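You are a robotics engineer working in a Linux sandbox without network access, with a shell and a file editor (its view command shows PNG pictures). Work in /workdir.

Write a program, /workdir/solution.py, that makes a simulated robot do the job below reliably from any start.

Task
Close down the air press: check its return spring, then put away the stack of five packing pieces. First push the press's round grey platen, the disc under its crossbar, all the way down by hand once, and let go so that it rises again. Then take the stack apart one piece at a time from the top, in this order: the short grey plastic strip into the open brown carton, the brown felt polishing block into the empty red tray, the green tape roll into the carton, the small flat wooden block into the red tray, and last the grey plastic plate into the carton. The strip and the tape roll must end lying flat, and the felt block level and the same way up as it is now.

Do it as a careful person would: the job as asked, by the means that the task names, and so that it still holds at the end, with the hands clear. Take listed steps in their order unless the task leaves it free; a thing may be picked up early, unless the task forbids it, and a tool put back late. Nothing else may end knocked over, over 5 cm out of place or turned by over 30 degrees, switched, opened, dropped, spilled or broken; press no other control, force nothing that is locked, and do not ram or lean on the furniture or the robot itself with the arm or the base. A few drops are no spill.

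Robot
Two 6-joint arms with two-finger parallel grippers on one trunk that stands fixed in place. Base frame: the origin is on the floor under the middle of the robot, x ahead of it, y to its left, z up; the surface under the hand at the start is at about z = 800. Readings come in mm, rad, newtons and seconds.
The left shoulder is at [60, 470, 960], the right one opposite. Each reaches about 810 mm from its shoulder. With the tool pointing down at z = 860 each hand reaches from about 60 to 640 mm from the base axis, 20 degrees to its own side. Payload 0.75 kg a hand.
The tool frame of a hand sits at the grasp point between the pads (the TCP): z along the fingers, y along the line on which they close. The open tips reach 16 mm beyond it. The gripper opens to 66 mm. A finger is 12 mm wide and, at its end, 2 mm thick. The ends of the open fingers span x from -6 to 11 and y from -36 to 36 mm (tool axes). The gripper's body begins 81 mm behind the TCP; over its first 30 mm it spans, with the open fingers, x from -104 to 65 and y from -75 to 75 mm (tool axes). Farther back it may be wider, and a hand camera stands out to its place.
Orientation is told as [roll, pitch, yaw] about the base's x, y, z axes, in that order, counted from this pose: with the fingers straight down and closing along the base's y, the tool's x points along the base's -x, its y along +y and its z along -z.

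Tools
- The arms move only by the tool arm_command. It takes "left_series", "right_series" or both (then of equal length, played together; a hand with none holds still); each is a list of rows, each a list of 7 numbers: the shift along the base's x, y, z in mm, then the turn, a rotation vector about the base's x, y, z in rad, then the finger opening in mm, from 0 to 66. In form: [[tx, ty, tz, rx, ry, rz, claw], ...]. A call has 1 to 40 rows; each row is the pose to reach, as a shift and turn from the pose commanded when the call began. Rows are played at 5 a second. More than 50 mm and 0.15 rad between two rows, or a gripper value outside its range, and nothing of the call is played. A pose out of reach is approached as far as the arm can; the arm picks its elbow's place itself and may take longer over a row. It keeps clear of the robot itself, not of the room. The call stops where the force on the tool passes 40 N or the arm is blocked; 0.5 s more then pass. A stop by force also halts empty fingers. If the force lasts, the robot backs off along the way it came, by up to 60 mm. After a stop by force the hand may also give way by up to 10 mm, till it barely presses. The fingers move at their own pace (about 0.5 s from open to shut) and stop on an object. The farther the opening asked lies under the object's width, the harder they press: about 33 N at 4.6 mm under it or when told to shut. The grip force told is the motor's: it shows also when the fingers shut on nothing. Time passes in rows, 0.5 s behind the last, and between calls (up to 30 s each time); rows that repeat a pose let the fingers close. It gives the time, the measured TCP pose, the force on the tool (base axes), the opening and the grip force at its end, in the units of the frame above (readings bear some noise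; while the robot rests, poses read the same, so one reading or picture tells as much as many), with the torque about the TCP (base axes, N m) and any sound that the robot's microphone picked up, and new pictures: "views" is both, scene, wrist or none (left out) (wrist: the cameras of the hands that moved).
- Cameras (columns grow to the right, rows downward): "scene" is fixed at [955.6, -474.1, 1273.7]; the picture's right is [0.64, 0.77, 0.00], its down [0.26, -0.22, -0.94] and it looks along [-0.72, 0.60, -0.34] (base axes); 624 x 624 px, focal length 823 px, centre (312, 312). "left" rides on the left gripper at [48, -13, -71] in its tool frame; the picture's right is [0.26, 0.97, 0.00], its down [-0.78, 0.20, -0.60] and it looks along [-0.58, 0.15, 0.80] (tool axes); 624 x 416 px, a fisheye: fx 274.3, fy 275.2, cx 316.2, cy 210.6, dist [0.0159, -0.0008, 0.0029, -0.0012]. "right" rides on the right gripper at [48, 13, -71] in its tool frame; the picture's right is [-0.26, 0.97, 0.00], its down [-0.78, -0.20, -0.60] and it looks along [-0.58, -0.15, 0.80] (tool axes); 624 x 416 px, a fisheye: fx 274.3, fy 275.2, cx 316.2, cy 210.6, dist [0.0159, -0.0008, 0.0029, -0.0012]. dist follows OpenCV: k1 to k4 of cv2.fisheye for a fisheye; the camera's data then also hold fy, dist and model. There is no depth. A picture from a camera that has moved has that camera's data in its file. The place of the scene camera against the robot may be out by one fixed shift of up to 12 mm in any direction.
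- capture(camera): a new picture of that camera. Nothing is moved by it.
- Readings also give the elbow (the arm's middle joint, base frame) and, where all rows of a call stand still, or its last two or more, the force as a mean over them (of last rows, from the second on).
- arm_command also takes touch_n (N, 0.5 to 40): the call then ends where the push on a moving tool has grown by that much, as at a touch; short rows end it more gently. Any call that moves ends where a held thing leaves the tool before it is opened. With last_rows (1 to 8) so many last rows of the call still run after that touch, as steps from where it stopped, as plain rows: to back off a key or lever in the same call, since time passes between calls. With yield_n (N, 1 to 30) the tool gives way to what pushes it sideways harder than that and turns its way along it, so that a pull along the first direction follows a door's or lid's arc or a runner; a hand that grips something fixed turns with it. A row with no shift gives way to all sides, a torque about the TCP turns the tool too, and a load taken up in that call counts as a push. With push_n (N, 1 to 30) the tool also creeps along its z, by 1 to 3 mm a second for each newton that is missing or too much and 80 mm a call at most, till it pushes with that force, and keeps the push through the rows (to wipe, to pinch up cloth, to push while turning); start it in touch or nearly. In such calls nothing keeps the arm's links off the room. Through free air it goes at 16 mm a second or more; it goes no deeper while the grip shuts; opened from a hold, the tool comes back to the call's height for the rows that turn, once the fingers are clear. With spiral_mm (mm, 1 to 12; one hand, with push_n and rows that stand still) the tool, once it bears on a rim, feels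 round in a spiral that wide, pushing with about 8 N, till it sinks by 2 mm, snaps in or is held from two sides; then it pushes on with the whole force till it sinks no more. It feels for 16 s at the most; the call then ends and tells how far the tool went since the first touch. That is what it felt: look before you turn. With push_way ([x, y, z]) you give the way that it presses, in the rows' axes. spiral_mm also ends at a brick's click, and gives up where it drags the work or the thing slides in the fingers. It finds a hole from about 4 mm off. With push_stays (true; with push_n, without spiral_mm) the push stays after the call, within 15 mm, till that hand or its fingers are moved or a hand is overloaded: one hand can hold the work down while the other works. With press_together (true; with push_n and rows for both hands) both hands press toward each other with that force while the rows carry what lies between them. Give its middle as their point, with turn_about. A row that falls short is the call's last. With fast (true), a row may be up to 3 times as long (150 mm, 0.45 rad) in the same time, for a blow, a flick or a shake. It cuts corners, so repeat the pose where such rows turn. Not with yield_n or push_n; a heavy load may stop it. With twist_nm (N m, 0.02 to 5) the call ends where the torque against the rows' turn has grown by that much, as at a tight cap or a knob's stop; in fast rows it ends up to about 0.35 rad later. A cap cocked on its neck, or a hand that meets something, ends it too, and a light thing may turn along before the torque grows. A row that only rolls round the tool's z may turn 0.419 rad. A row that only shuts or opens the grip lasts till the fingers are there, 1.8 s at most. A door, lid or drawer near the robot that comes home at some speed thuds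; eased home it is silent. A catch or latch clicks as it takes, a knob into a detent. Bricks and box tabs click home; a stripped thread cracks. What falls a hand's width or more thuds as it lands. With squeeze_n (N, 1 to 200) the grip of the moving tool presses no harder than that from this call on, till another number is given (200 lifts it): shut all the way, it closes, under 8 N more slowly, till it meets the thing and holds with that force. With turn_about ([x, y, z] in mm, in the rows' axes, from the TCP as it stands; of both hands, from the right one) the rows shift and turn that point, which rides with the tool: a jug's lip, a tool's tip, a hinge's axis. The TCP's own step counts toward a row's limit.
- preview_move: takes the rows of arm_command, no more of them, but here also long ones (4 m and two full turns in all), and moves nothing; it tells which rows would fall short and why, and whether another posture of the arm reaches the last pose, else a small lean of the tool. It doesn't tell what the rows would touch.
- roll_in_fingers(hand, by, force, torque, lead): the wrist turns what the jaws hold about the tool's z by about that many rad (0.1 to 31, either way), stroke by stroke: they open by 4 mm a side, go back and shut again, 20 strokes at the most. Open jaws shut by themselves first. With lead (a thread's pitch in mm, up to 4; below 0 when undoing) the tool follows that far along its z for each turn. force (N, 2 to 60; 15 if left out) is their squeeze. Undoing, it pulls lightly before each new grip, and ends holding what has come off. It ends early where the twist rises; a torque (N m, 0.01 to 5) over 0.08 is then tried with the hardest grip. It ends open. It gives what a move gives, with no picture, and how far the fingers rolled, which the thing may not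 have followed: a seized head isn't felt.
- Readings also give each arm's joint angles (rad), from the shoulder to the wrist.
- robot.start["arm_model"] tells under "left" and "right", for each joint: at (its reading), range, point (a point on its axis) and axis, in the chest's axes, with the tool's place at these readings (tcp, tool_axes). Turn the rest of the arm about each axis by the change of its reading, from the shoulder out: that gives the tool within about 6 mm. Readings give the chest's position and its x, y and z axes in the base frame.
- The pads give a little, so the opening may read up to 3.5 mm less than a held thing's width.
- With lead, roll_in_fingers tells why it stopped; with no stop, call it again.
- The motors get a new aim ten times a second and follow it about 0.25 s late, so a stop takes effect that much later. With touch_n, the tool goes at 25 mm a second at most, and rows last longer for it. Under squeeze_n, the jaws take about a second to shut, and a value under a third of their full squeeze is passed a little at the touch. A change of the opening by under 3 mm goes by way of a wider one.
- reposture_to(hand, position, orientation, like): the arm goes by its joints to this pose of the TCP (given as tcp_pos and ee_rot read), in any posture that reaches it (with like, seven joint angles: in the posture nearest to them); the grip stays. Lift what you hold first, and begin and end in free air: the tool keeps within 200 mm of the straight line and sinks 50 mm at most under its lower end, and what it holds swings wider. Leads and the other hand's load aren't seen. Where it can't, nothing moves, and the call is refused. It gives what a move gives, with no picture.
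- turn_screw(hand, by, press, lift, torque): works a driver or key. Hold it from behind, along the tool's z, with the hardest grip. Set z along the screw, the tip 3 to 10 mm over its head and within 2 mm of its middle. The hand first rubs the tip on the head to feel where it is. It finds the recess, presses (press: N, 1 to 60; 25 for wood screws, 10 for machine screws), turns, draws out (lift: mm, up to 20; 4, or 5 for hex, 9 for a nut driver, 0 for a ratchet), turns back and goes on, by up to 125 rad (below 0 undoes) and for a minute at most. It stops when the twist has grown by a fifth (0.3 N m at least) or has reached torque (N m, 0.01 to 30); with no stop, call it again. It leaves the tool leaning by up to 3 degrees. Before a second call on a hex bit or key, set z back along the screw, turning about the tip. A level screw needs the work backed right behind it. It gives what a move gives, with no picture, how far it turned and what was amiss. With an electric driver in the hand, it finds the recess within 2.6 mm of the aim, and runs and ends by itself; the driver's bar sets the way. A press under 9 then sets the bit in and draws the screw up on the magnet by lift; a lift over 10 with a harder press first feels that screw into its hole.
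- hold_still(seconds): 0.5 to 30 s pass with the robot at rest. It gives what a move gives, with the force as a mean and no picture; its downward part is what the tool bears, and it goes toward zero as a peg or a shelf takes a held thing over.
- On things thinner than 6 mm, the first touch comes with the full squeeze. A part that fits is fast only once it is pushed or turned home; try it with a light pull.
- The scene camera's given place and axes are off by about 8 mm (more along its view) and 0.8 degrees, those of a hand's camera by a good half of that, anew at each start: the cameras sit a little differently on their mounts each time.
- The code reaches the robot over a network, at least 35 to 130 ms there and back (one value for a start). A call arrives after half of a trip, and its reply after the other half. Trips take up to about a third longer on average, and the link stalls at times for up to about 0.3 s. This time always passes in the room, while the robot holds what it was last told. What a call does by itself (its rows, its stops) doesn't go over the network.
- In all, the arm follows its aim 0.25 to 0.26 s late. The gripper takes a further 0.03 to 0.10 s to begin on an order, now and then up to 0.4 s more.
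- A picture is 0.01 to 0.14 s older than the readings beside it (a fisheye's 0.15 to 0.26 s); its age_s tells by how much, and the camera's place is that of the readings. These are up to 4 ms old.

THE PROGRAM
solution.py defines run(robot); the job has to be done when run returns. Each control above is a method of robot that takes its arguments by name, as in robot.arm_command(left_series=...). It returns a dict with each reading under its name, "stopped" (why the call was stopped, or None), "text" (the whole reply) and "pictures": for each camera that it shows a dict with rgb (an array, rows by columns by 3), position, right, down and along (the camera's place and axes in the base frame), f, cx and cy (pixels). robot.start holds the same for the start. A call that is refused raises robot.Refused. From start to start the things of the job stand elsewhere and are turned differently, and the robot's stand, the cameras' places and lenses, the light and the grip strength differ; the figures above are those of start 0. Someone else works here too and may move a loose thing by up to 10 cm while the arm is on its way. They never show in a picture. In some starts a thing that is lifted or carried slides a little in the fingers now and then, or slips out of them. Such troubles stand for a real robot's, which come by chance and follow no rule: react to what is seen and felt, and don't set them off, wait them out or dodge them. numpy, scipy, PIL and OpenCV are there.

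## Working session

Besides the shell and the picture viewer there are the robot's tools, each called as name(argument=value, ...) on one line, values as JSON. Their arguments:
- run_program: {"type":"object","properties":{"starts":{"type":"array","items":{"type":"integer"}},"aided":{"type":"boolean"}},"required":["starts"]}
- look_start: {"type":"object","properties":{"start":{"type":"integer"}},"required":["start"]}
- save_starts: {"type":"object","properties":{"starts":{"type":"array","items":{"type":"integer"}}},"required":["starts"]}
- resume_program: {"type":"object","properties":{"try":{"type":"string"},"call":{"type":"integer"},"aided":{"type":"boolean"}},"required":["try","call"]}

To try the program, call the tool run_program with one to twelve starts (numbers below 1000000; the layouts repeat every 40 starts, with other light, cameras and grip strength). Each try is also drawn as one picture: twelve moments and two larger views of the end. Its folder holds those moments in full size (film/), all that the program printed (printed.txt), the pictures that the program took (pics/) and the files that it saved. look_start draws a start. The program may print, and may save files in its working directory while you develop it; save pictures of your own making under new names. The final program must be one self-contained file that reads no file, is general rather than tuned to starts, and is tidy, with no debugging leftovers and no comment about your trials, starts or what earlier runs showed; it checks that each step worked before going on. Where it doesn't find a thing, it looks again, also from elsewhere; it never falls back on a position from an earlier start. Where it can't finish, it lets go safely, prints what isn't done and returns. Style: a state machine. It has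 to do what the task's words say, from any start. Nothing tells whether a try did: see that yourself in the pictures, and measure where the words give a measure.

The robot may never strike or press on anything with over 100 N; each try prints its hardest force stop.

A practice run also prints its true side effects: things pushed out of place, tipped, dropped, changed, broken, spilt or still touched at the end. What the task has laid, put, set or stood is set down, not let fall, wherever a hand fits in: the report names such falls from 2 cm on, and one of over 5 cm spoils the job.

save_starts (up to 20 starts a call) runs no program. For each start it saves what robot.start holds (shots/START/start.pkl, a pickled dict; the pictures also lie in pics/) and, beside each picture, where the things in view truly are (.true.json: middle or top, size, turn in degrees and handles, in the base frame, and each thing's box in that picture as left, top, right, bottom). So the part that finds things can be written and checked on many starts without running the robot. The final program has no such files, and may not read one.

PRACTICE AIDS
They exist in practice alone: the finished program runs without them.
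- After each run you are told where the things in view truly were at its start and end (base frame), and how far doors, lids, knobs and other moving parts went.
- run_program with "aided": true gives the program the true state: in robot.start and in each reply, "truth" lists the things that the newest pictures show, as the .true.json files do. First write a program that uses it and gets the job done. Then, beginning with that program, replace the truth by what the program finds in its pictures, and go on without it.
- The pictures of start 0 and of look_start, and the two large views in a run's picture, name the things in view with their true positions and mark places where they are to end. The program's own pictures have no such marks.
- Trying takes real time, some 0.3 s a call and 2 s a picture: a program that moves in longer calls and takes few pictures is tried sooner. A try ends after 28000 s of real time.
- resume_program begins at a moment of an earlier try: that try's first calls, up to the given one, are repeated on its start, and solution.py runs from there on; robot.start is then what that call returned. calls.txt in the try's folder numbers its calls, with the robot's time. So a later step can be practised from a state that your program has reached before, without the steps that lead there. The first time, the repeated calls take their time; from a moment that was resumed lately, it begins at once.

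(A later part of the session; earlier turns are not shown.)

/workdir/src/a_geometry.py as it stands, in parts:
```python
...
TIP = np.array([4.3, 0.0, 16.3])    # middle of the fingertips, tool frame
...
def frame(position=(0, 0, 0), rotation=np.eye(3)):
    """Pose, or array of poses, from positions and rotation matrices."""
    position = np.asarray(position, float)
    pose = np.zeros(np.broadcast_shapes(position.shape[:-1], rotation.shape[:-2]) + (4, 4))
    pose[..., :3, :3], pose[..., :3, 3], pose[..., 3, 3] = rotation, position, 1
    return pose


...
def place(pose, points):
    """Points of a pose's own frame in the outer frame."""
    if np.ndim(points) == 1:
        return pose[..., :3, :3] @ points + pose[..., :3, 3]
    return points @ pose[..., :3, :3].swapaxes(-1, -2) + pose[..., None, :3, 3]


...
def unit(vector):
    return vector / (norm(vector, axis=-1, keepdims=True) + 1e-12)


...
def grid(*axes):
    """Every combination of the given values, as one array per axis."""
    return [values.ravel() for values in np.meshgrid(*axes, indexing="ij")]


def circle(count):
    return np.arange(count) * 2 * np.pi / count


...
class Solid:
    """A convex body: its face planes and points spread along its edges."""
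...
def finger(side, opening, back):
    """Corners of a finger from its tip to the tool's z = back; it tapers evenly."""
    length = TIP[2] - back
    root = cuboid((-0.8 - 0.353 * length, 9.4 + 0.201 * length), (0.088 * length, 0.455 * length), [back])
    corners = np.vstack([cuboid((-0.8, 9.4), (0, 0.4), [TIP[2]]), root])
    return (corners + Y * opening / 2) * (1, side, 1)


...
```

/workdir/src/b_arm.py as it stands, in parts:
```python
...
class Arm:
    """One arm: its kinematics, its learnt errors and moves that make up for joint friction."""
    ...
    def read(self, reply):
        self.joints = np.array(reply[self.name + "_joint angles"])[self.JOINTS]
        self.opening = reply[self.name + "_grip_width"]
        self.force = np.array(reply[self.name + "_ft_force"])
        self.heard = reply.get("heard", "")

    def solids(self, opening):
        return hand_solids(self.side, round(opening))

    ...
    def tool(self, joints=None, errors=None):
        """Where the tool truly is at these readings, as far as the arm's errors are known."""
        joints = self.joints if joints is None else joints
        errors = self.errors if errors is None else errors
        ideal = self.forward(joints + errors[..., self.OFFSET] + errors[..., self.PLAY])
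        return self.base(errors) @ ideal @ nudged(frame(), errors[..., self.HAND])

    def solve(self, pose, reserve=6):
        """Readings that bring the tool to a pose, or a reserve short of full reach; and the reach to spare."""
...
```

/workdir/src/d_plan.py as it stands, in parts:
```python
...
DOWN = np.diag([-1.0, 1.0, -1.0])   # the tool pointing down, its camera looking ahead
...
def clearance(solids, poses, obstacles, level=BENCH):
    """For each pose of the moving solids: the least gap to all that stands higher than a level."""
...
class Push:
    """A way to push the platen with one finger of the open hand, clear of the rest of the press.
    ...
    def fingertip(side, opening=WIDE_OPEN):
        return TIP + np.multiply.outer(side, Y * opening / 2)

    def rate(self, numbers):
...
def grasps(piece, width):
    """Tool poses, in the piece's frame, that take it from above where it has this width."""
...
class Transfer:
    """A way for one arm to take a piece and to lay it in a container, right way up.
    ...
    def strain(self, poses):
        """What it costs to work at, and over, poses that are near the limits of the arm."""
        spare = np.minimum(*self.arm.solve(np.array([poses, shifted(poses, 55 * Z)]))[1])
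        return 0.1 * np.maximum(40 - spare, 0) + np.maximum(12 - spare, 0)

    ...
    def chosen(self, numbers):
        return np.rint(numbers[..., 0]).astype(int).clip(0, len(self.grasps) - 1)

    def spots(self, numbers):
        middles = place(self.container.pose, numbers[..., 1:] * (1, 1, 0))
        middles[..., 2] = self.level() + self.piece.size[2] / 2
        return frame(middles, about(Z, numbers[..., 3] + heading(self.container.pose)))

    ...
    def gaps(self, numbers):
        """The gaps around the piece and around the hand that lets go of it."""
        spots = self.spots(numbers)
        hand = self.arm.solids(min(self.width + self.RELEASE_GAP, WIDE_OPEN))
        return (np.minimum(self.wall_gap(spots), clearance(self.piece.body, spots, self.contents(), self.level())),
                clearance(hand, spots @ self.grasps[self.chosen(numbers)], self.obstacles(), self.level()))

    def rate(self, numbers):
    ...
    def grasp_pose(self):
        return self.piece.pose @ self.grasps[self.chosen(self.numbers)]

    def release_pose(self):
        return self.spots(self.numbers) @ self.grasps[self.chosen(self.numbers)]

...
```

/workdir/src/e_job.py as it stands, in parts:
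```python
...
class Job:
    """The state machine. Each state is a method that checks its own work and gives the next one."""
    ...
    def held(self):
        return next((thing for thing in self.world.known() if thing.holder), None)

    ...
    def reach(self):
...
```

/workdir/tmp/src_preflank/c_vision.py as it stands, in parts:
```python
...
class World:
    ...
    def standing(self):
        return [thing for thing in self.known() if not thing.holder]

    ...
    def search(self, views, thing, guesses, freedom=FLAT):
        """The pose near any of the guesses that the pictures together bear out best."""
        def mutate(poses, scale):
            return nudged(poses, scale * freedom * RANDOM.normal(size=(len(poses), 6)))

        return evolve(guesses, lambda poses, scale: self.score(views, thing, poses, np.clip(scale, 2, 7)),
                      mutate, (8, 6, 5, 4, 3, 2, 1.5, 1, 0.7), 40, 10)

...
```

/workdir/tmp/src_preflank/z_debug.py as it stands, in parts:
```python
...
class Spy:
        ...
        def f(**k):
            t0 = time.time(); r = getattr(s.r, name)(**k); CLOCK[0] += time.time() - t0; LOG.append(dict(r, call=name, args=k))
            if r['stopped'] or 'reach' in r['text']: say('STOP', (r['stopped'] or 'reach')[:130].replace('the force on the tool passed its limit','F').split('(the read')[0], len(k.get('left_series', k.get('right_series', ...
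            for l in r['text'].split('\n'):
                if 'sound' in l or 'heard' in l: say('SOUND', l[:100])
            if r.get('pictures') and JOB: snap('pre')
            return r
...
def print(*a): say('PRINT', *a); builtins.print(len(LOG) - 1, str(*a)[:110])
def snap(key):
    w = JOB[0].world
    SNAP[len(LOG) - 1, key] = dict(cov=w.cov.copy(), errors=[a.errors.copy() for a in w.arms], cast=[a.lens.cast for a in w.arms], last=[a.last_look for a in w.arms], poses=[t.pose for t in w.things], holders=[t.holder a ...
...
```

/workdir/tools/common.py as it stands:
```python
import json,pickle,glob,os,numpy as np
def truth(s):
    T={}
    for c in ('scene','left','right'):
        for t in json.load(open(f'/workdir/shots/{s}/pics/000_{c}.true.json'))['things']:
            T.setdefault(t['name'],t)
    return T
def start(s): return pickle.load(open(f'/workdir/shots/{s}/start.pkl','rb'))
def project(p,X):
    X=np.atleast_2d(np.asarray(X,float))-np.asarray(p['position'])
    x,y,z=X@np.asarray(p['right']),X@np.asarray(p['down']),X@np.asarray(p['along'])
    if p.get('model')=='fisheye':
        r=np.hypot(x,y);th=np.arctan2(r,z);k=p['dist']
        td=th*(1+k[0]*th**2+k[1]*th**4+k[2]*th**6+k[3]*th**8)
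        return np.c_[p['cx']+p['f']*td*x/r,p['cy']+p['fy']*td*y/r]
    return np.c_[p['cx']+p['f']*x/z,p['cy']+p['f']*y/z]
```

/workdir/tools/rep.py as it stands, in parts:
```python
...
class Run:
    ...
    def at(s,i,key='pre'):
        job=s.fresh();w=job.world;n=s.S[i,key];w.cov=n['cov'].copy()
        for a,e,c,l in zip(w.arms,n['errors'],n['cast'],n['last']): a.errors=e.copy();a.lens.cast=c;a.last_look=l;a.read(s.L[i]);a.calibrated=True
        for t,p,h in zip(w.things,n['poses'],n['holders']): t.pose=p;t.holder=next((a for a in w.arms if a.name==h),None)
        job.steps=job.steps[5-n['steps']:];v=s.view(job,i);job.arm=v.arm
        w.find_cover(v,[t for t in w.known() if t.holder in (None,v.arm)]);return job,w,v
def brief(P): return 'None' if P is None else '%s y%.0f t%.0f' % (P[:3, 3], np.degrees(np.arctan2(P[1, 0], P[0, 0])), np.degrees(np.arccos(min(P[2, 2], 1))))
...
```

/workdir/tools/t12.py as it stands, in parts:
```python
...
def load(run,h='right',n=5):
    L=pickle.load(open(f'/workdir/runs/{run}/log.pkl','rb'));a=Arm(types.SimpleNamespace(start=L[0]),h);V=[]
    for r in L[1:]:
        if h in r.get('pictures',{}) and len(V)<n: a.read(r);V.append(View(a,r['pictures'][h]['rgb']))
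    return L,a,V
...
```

```bash
cd /workdir && cat tools/rep.py | head -30; cat > tools/mv.py <<'E'
exec(open('/workdir/tools/dev.py').read())
d=glob.glob('/workdir/runs/'+sys.argv[1]+'*')[0];LOG=pickle.load(open(d+'/log.pkl','rb'));SNAP=pickle.load(open(d+'/snap.pkl','rb'))
job=Job(types.SimpleNamespace(start=LOG[0]));w=job.world
for c in range(int(sys.argv[2]),int(sys.argv[3])+1):
    l=LOG[c];name='left' if 'left_series' in l['args'] else 'right';a=job.arms[name=='left']
    s=SNAP[max(k for k in SNAP if k[0]<=c and k[1]=='post')]
    for arm,e in zip(job.arms,s['errors']): arm.errors=e
    for t,p,h in zip(w.things,s['poses'],s['holders']): t.pose=p;t.holder=h and job.arms[h=='left']
    a.read(l);P=a.tool();h=job.held();x=''
    if h: x='piece %s gap %.0f'%((P@h.pose)[:3,3],clearance(h.body,(P@h.pose)[None],w.standing())[0])
    print(c,'/%d'%len(l['args'][name+'_series']),'pic'*bool(l.get('pictures')),place(P,TIP),'t%.0f'%np.degrees(np.arccos(-P[2,2])),'spare%.0f'%a.solve(P)[1],'hand%.0f'%clearance(a.solids(a.opening),P[None],w.standing())[0],x,'F',a.force.round(),'w%.0f'%a.opening,(l['stopped'] or '')[:60])
E
python tools/mv.py 064_start259 94 137
```

```text
exec(open('/workdir/tools/dev.py').read())
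class Run:
    def __init__(s,run):
        d=glob.glob(f'/workdir/runs/{run}')[0];s.L=pickle.load(open(d+'/log.pkl','rb'));s.S=pickle.load(open(d+'/snap.pkl','rb'))
        s.pics=[i for i,r in enumerate(s.L) if i and r.get('pictures')]
    def fresh(s): return Job(types.SimpleNamespace(start=s.L[0]))
    def view(s,job,i):
        h,=s.L[i]['pictures'];a=next(a for a in job.arms if a.name==h);a.read(s.L[i]);return View(a,s.L[i]['pictures'][h]['rgb'])
    def at(s,i,key='pre'):
        job=s.fresh();w=job.world;n=s.S[i,key];w.cov=n['cov'].copy()
        for a,e,c,l in zip(w.arms,n['errors'],n['cast'],n['last']): a.errors=e.copy();a.lens.cast=c;a.last_look=l;a.read(s.L[i]);a.calibrated=True
        for t,p,h in zip(w.things,n['poses'],n['holders']): t.pose=p;t.holder=next((a for a in w.arms if a.name==h),None)
        job.steps=job.steps[5-n['steps']:];v=s.view(job,i);job.arm=v.arm
        w.find_cover(v,[t for t in w.known() if t.holder in (None,v.arm)]);return job,w,v
def brief(P): return 'None' if P is None else '%s y%.0f t%.0f' % (P[:3, 3], np.degrees(np.arctan2(P[1, 0], P[0, 0])), np.degrees(np.arccos(min(P[2, 2], 1))))
if __name__=='__main__':
    R=Run(sys.argv[1]);T=[]
    for i in sys.argv[2:]:
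        key='pre' if i.endswith('p') else 'post';i=int(i.rstrip('p'))
        job,w,v=R.at(i,key if (i,key) in R.S else 'pre');T.append(overlay(w,v,v.rgb,k=1 if len(sys.argv)>3 else 2))
    sheet(T,min(2,len(T)))
94 /15  [ 443.1 -207.7  867.7] t34 spare67 hand19  F [-6. -3.  4.] w28 
95 /2 pic [ 443.4 -207.4  868.5] t35 spare67 hand19  F [-5. -2.  4.] w28 
96 /4  [ 447.2 -205.4  852.7] t35 spare64 hand8  F [-20.  -9.   2.] w28 
97 /2 pic [ 447.9 -205.1  852.8] t35 spare63 hand8  F [-17.  -8.   3.] w28 
98 /6  [ 447.2 -202.3  834.8] t35 spare69 hand-9  F [12.  4. 12.] w28 
99 /3  [ 448. -202.  834.] t35 spare69 hand-8  F [17.  6. 17.] w28 
100 /3  [ 448.2 -201.9  834.2] t34 spare70 hand-9  F [18.  8. 19.] w28 
101 /3  [ 447.9 -202.   834. ] t34 spare70 hand-8  F [-2.  0. 20.] w28 
102 /3  [ 448.5 -203.   833.7] t34 spare68 hand-8  F [-16.  -5.  20.] w28 
103 /3  [ 448.4 -203.3  833.7] t34 spare69 hand-8  F [-4.  1. 25.] w29 
104 /7  [ 448.3 -204.4  833.3] t34 spare69 hand-7  F [14.  6. 28.] w16 
105 /6  [ 444.1 -211.4  835. ] t34 spare69 hand-7  F [ 9.  5. -7.] w16 
106 /2 pic [ 444.9 -211.7  835. ] t34 spare69 hand8 piece [ 462.  -195.9  833.8] gap 0 F [ 9.  4. -6.] w15 
107 /40  [479.7  -7.9 885.1] t24 spare56 hand30 piece [475.1 -30.5 881.1] gap 16 F [-6. -9.  2.] w15 
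108 /11  [483.8  30.4 858.5] t33 spare60 hand13 piece [492.5   8.7 858.2] gap 11 F [4. 4. 6.] w15 
109 /2 pic [483.7  31.6 858.1] t33 spare61 hand13 piece [492.4  10.1 857.8] gap 10 F [4. 3. 4.] w15 
110 /4  [486.1  32.9 870.6] t35 spare62 hand22 piece [495.4  11.5 870.2] gap 15 F [15. 21. -3.] w15 
111 /2 pic [485.9  32.2 869.9] t35 spare62 hand21 piece [495.1  10.9 869.6] gap 14 F [12. 17. -5.] w15 
112 /3  [488.9  32.5 870.6] t35 spare62 hand23 piece [497.9  11.1 870.4] gap 16 F [-16. -20.   1.] w15 
113 /6  [489.4  32.9 847.3] t35 spare64 hand9 piece [498.4  11.4 847.1] gap 11 F [4. 4. 6.] w15 
114 /5  [480.5  43.2 848.1] t35 spare61 hand3 piece [489.5  21.7 847.8] gap 1 F [-10. -15.   3.] w15 
115 /7  [484.7  50.6 846.7] t38 spare62 hand1 piece [493.7  29.2 845.7] gap -1 F [-1. -1. 16.] w15 
116 /2 pic [485.   48.9 846. ] t38 spare63 hand2 piece [493.9  27.6 844.9] gap 2 F [-1. -0. 16.] w15 
117 /9  [483.   43.8 873.7] t36 spare58 hand21 piece [491.9  22.4 873.1] gap 17 F [ -1.  -2. -10.] w15 
118 /4  [486.5  37.6 867.2] t33 spare39 hand17 piece [496.5  16.8 866.9] gap 13 F [-18. -21.  -1.] w15 
119 /2 pic [486.9  38.1 867.3] t33 spare39 hand19 piece [497.1  17.3 866.7] gap 12 F [-17. -20.  -0.] w15 
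120 /5  [488.6  40.8 871.9] t34 spare52 hand21 piece [498.1  19.6 871.1] gap 16 F [-11. -16.   1.] w15 
121 /6  [485.9  38.5 844.2] t33 spare57 hand5 piece [495.3  17.3 843.7] gap 9 F [5. 4. 5.] w15 
122 /5  [487.2  51.5 850.3] t34 spare48 hand4 piece [496.4  30.2 849.4] gap 1 F [-15. -21.   2.] w15 
123 /8  [490.   58.5 847.3] t37 spare50 hand2 piece [499.4  37.4 845.9] gap -7 F [ 2.  2. 18.] w15 
124 /2 pic [490.2  58.4 847. ] t37 spare50 hand2 piece [499.6  37.3 845.4] gap -7 F [ 2.  2. 16.] w15 
125 /9  [487.2  53.5 875.6] t35 spare46 hand23 piece [496.7  32.4 874.4] gap 19 F [-2. -2. -9.] w15 
126 /3  [484.2  40.6 869.3] t33 spare51 hand18 piece [493.7  19.5 868.4] gap 13 F [15. 21. -6.] w15 
127 /2 pic [484.3  39.7 869.3] t33 spare51 hand18 piece [494.   18.6 868.3] gap 14 F [14. 20. -5.] w15 
128 /3  [490.3  36.8 865.2] t33 spare51 hand18 piece [500.   15.7 864.2] gap 14 F [-16. -19.   1.] w15 
129 /3  [493.7  40.8 878.7] t35 spare50 hand30 piece [503.4  19.7 877.4] gap 23 F [ 1.  1. -8.] w15 
130 /3  [491.6  37.9 867.3] t33 spare51 hand20 piece [501.3  16.8 866.3] gap 13 F [2. 4. 6.] w15 
131 /3  [492.3  40.7 877.9] t34 spare49 hand30 piece [501.9  19.6 876.5] gap 22 F [ 4.  5. -7.] w15 
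132 /3  [490.6  36.1 867.6] t34 spare53 hand20 piece [500.2  15.  866.5] gap 15 F [4. 5. 6.] w15 
133 /3  [490.   39.8 871.2] t33 spare50 hand22 piece [499.7  18.7 870.1] gap 15 F [ -9. -14.   2.] w15 
134 /6  [490.8  40.4 850. ] t34 spare53 hand10 piece [500.5  19.3 848.8] gap 11 F [4. 4. 6.] w15 
135 /4  [484.5  49.1 848.6] t34 spare50 hand4 piece [494.2  28.  847.5] gap 2 F [-16. -21.   2.] w15 
136 /7  [488.4  54.1 845.2] t36 spare52 hand3 piece [498.   33.1 843.6] gap 1 F [ 4.  5. 17.] w15 
137 /2 pic [489.1  55.  845.7] t37 spare52 hand2 piece [498.7  34.1 844. ] gap 3 F [ 2.  1. 16.] w15 
```

```bash
cd /workdir && cat > tmp/p1.py <<'E'
__name__='x';exec(open('/workdir/tools/rep.py').read())
R=Run('064_start259')
job,w,v=R.at(93,'post');piece,cont=job.pieces[2],job.containers[1]
for rep in range(2):
 for a in job.arms:
  for wd in (12,19):
    t=Transfer(w,a,wd,piece,cont,job.pieces[4])
    if t.merit>-1e3: print(a.name,wd,'m%.1f'%t.merit,np.ravel(t.gaps(t.numbers[None])),'cost %.1f'%t.costs[t.chosen(t.numbers)],'strain %.1f'%t.strain(t.release_pose()),brief(t.grasp_pose()@frame(rotation=DOWN)),brief(t.release_pose()@frame(rotation=DOWN)),t.spots(t.numbers)[:3,3],'mincost %.1f'%t.costs.min())
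t=Transfer(w,job.arms[0],12,piece,cont,job.pieces[4]);n0=t.numbers
G=np.stack(grid(np.arange(len(t.grasps)),[n0[1]],[n0[2]],circle(24)),1);G=G[t.costs[t.chosen(G)]<3];r=t.rate(G);S=t.spots(G);P=S@t.grasps[t.chosen(G)];d=place(P,TIP)-S[:,:3,3];b=np.round(np.degrees(np.arctan2(d[:,1],d[:,0]))/30)
for k in np.unique(b):
    i=np.flatnonzero(b==k)[np.argmax(r[b==k])];print(k*30,'%.1f'%r[i],np.ravel(t.gaps(G[i][None])),'cost %.1f strain %.1f'%(t.costs[int(G[i,0])],t.strain(P[i])),brief(P[i]@frame(rotation=DOWN)))
E
python tmp/p1.py; python tools/rep.py 064_start259 97 106 116 137
```

```text
right 12 m-0.5 [1.9 1.7] cost 1.2 strain 0.0 [ 477.5 -161.9  840.7] y120 t34 [464.3  29.4 820.1] y-152 t34 [485.6  12.5 811.9] mincost 0.0
right 12 m0.9 [4.3 3.3] cost 1.2 strain 0.6 [ 464.1 -158.8  845.5] y-15 t34 [470.1  13.4 824.9] y97 t34 [494.4  20.  811.9] mincost 0.0
-180.0 -0.5 [2.8 4.1] cost 1.2 strain 1.5 [476.5  13.3 824.9] y100 t34
-150.0 -11.3 [ 2.7 -4.6] cost 1.5 strain 5.3 [482.9  -0.3 818.6] y-65 t43
-120.0 -21.5 [ 2.8 -0.6] cost 1.2 strain 19.5 [488.4  -1.  824.9] y-20 t34
-90.0 -3.3 [ 2.8 -0.2] cost 1.2 strain 1.7 [494.5  -3.4 824.9] y-5 t34
-60.0 -2.9 [ 2.8 -1.7] cost 1.2 strain 0.0 [513.6  -0.4 824.9] y40 t34
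-30.0 -3.1 [ 2.8 -1.6] cost 1.2 strain 0.2 [514.7  -2.  820.1] y-125 t34
-0.0 -8.3 [ 2.5 -4.8] cost 1.2 strain 2.4 [524.4   8.2 820.1] y-95 t34
30.0 -66.1 [ 2.5 -9. ] cost 1.8 strain 55.3 [526.4  24.5 823.6] y115 t52
60.0 -72.4 [  2.5 -10. ] cost 1.8 strain 60.6 [501.7  47.4 823.6] y-20 t52
90.0 -6.9 [ 2.7 -5.1] cost 1.8 strain 0.0 [488.5  44.5 823.6] y10 t52
120.0 -3.1 [ 2.8 -1.5] cost 1.5 strain 0.0 [479.   38.8 818.6] y-155 t43
150.0 -6.6 [ 2.5 -5.4] cost 1.2 strain 0.0 [473.3  19.7 820.1] y-110 t34
180.0 -0.4 [2.8 1.2] cost 1.2 strain 0.0 [474.6  12.7 820.1] y-95 t34
```

View /workdir/tmp/a.png

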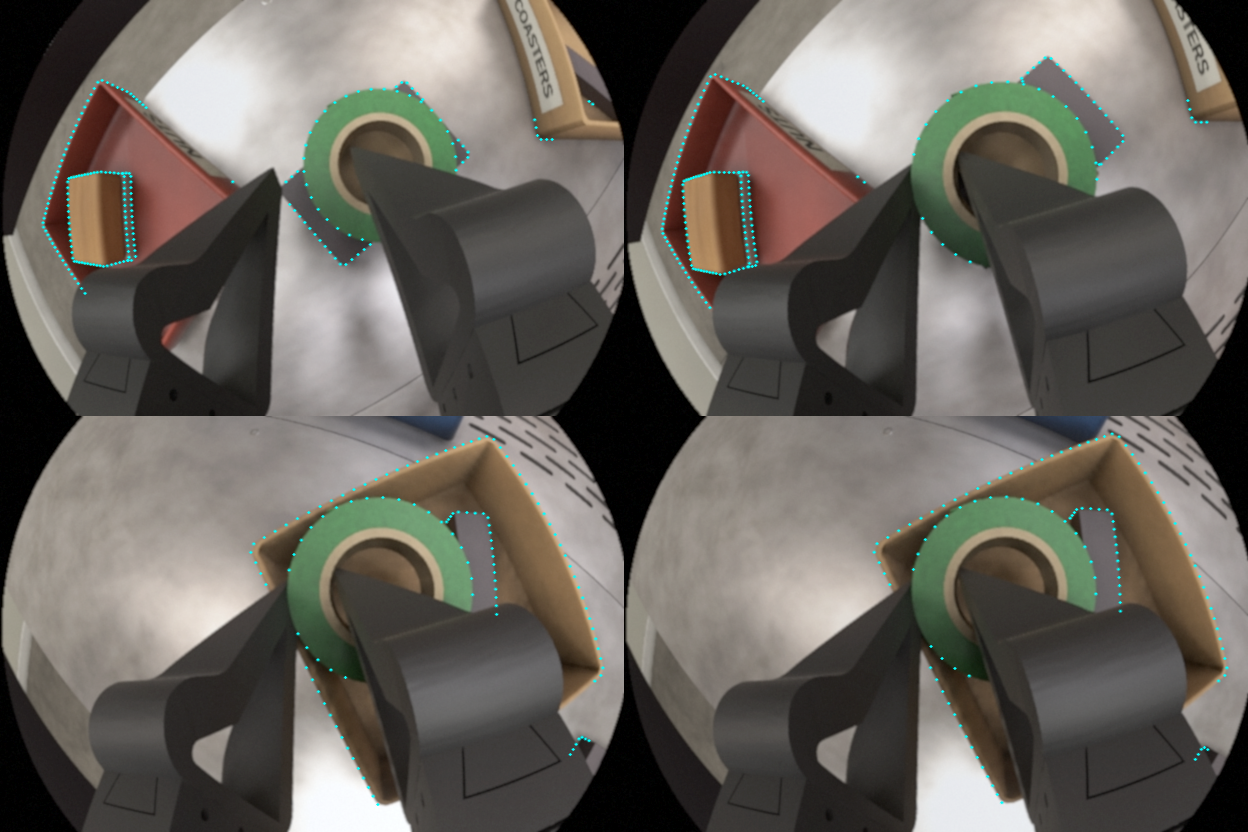

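```bash
cd /workdir && cat > tmp/f1.py <<'E'
import glob,pickle,numpy as np,re
np.set_printoptions(precision=0,suppress=True,linewidth=200)
allf=[]
for d in sorted(glob.glob('/workdir/runs/064*')+glob.glob('/workdir/runs/053*')):
    L=pickle.load(open(d+'/log.pkl','rb'));N=open(d+'/notes.txt').read();m=re.search(r'(\d+) PLAN',N)
    if not m: continue
    ev={int(a):b for a,b in re.findall(r'(\d+) +(grasp|laid|PLAN \w\w)',N)};o=[];f=[];cur=''
    for c in range(int(m.group(1)),len(L)):
        l=L[c];n='left' if 'left_series' in l['args'] else 'right';F=l[n+'_ft_force'];f.append(F[2])
        if ev.get(c,'').startswith('PLAN'): cur=ev[c][5:]
        if F[2]>11:
            k=min((k for k in ev if k>=c),default=c);o.append('%s%s-%d:%.0f'%(cur,'G' if ev.get(k)=='grasp' else 'L',k-c,F[2]))
    print(d[-3:],np.percentile(f,[0,10,50,75,90]),' '.join(o[:14]))
E
python tmp/f1.py
```

```text
160 [-21. -19.  -0.   5.  12.] stL-0:12 stL-0:18 stL-0:17 stL-0:12 stL-0:19
161 [-11.  -9.   4.   5.   7.] 
162 [-10.  -8.   4.   5.   6.] 
164 [-12.  -9.   2.   6.   7.] feL-3:12
169 [-11.  -9.   4.   6.   6.] feL-3:11
177 [-10.  -9.   1.   6.   7.] 
179 [-11.  -9.   2.   6.   7.] taG-4:12
180 [-11. -10.   3.   6.   7.] 
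184 [-11.  -9.   4.   6.   7.] 
186 [-10.  -9.   2.   6.   7.] feL-3:13
187 [-10.  -9.   4.   6.   7.] 
203 [-11.  -9.   2.   5.   7.] woG-4:11
240 [-11.  -9.   4.   6.   7.] feL-3:11
241 [-10.  -9.   4.   6.   6.] 
242 [-10.  -9.   4.   6.   6.] 
243 [-10.  -9.   2.   5.   7.] 
244 [-11.  -9.   4.   6.   7.] feL-3:14
245 [-11.  -9.   3.   6.   7.] woG-2:12 woG-0:13
248 [-10.  -9.   4.   6.   6.] taL-3:12
249 [-11.  -9.   4.   6.   7.] 
252 [-10. -10.   3.   6.   7.] 
259 [-10.  -9.   3.   6.  16.] taG-6:12 taG-5:17 taG-4:19 taG-3:20 taG-2:20 taG-1:25 taG-0:28 taL-0:16 taL-0:16 taL-0:18 taL-0:16 taL-0:17 taL-0:16 taL-0:16
260 [-11. -10.   4.   6.   7.] taL-3:12
268 [-10.  -9.   2.   5.   6.] 
```

```bash
cd /workdir && cat > tmp/f2.py <<'E'
exec(open('/workdir/tools/dev.py').read())
import re
F={s:Solid(finger(s,66,-56),step=1).points for s in (-1,1)}
for d in sorted(glob.glob('/workdir/runs/06[134]*')):
  LOG=pickle.load(open(d+'/log.pkl','rb'));SNAP=pickle.load(open(d+'/snap.pkl','rb'));N=open(d+'/notes.txt').read();o=[]
  P_=[(int(c),n,int(float(s))) for c,n,s in re.findall(r'(\d+) push (\w+) \S+ \[ *(\S+)',N)]
  for c,l in enumerate(LOG):
    if 'thud' not in l['text'] or l['stopped']: continue
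    c0,name,sd=max(p for p in P_ if p[0]<c);s=SNAP[max(k for k in SNAP if k[0]<=c0 and k[1]=='post')]
    a=Arm(types.SimpleNamespace(start=LOG[0]),name);a.errors=s['errors'][name=='left'];a.read(l);T=inv(s['poses'][-1])@a.tool()
    pts=place(T,F[sd]);z=(pts[:,2]+2*(norm(pts[:,:2],axis=1)-32.5).clip(0)).min();u=unit(a.reach(a.joints))
    o.append('%+d:%.0f/%.0f/F%.0f'%(sd,Push.TOUCH-place(T,Push.fingertip(sd))[2],148-z,a.force@unit(Z-u[2]*u)))
  print(d[-12:],name,' '.join(o))
E
python tmp/f2.py
```

```text
061_start160 left +1:69/69/F32 +1:68/68/F30 +1:69/69/F28 +1:69/70/F33 +1:68/69/F35
061_start162 right +1:72/70/F28 +1:72/70/F28 +1:73/71/F29 +1:72/70/F27 +1:73/71/F27 +1:72/70/F30
061_start179 right -1:69/69/F26 -1:70/70/F29 -1:69/69/F24 -1:69/69/F26 -1:70/69/F27
061_start180 right -1:71/70/F31 -1:71/70/F30 -1:71/70/F29 -1:71/70/F30 -1:71/70/F28
061_start203 right +1:72/70/F28 +1:72/69/F30 +1:72/69/F24 +1:72/69/F31
061_start212 right +1:73/70/F31 +1:70/67/F37 +1:73/70/F33
061_start228 right +1:76/73/F29 +1:74/70/F31 +1:75/71/F26 +1:71/68/F34 +1:68/65/F32
063_start160 left +1:69/70/F33 +1:70/70/F31 +1:68/68/F32 +1:70/70/F33 -1:72/71/F32 -1:68/68/F32 -1:71/71/F30 -1:71/71/F34
063_start186 right +1:68/68/F27 +1:68/68/F32 +1:69/68/F28 -1:70/69/F29 -1:70/70/F28 -1:70/70/F30 -1:71/70/F26
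063_start203 right +1:74/71/F26 +1:73/70/F28 +1:71/69/F27 +1:73/71/F29 -1:66/66/F29
063_start212 right +1:73/70/F28 +1:75/72/F26 +1:75/72/F32 -1:70/69/F31 -1:70/68/F27 -1:70/69/F29 -1:69/67/F33
063_start228 right +1:73/70/F28 +1:72/69/F32 +1:75/72/F31 -1:72/69/F30 -1:73/69/F31 -1:70/68/F30
064_start240 left +1:68/68/F33
064_start241 right -1:71/70/F31
064_start242 right -1:69/69/F28
064_start243 right +1:74/72/F26
064_start244 right +1:68/67/F32
064_start245 right 
064_start248 right -1:69/69/F31
064_start249 right +1:67/67/F30
064_start252 right +1:71/68/F31
064_start259 right -1:66/66/F30
064_start260 right -1:70/69/F26
064_start268 right +1:69/66/F28
```

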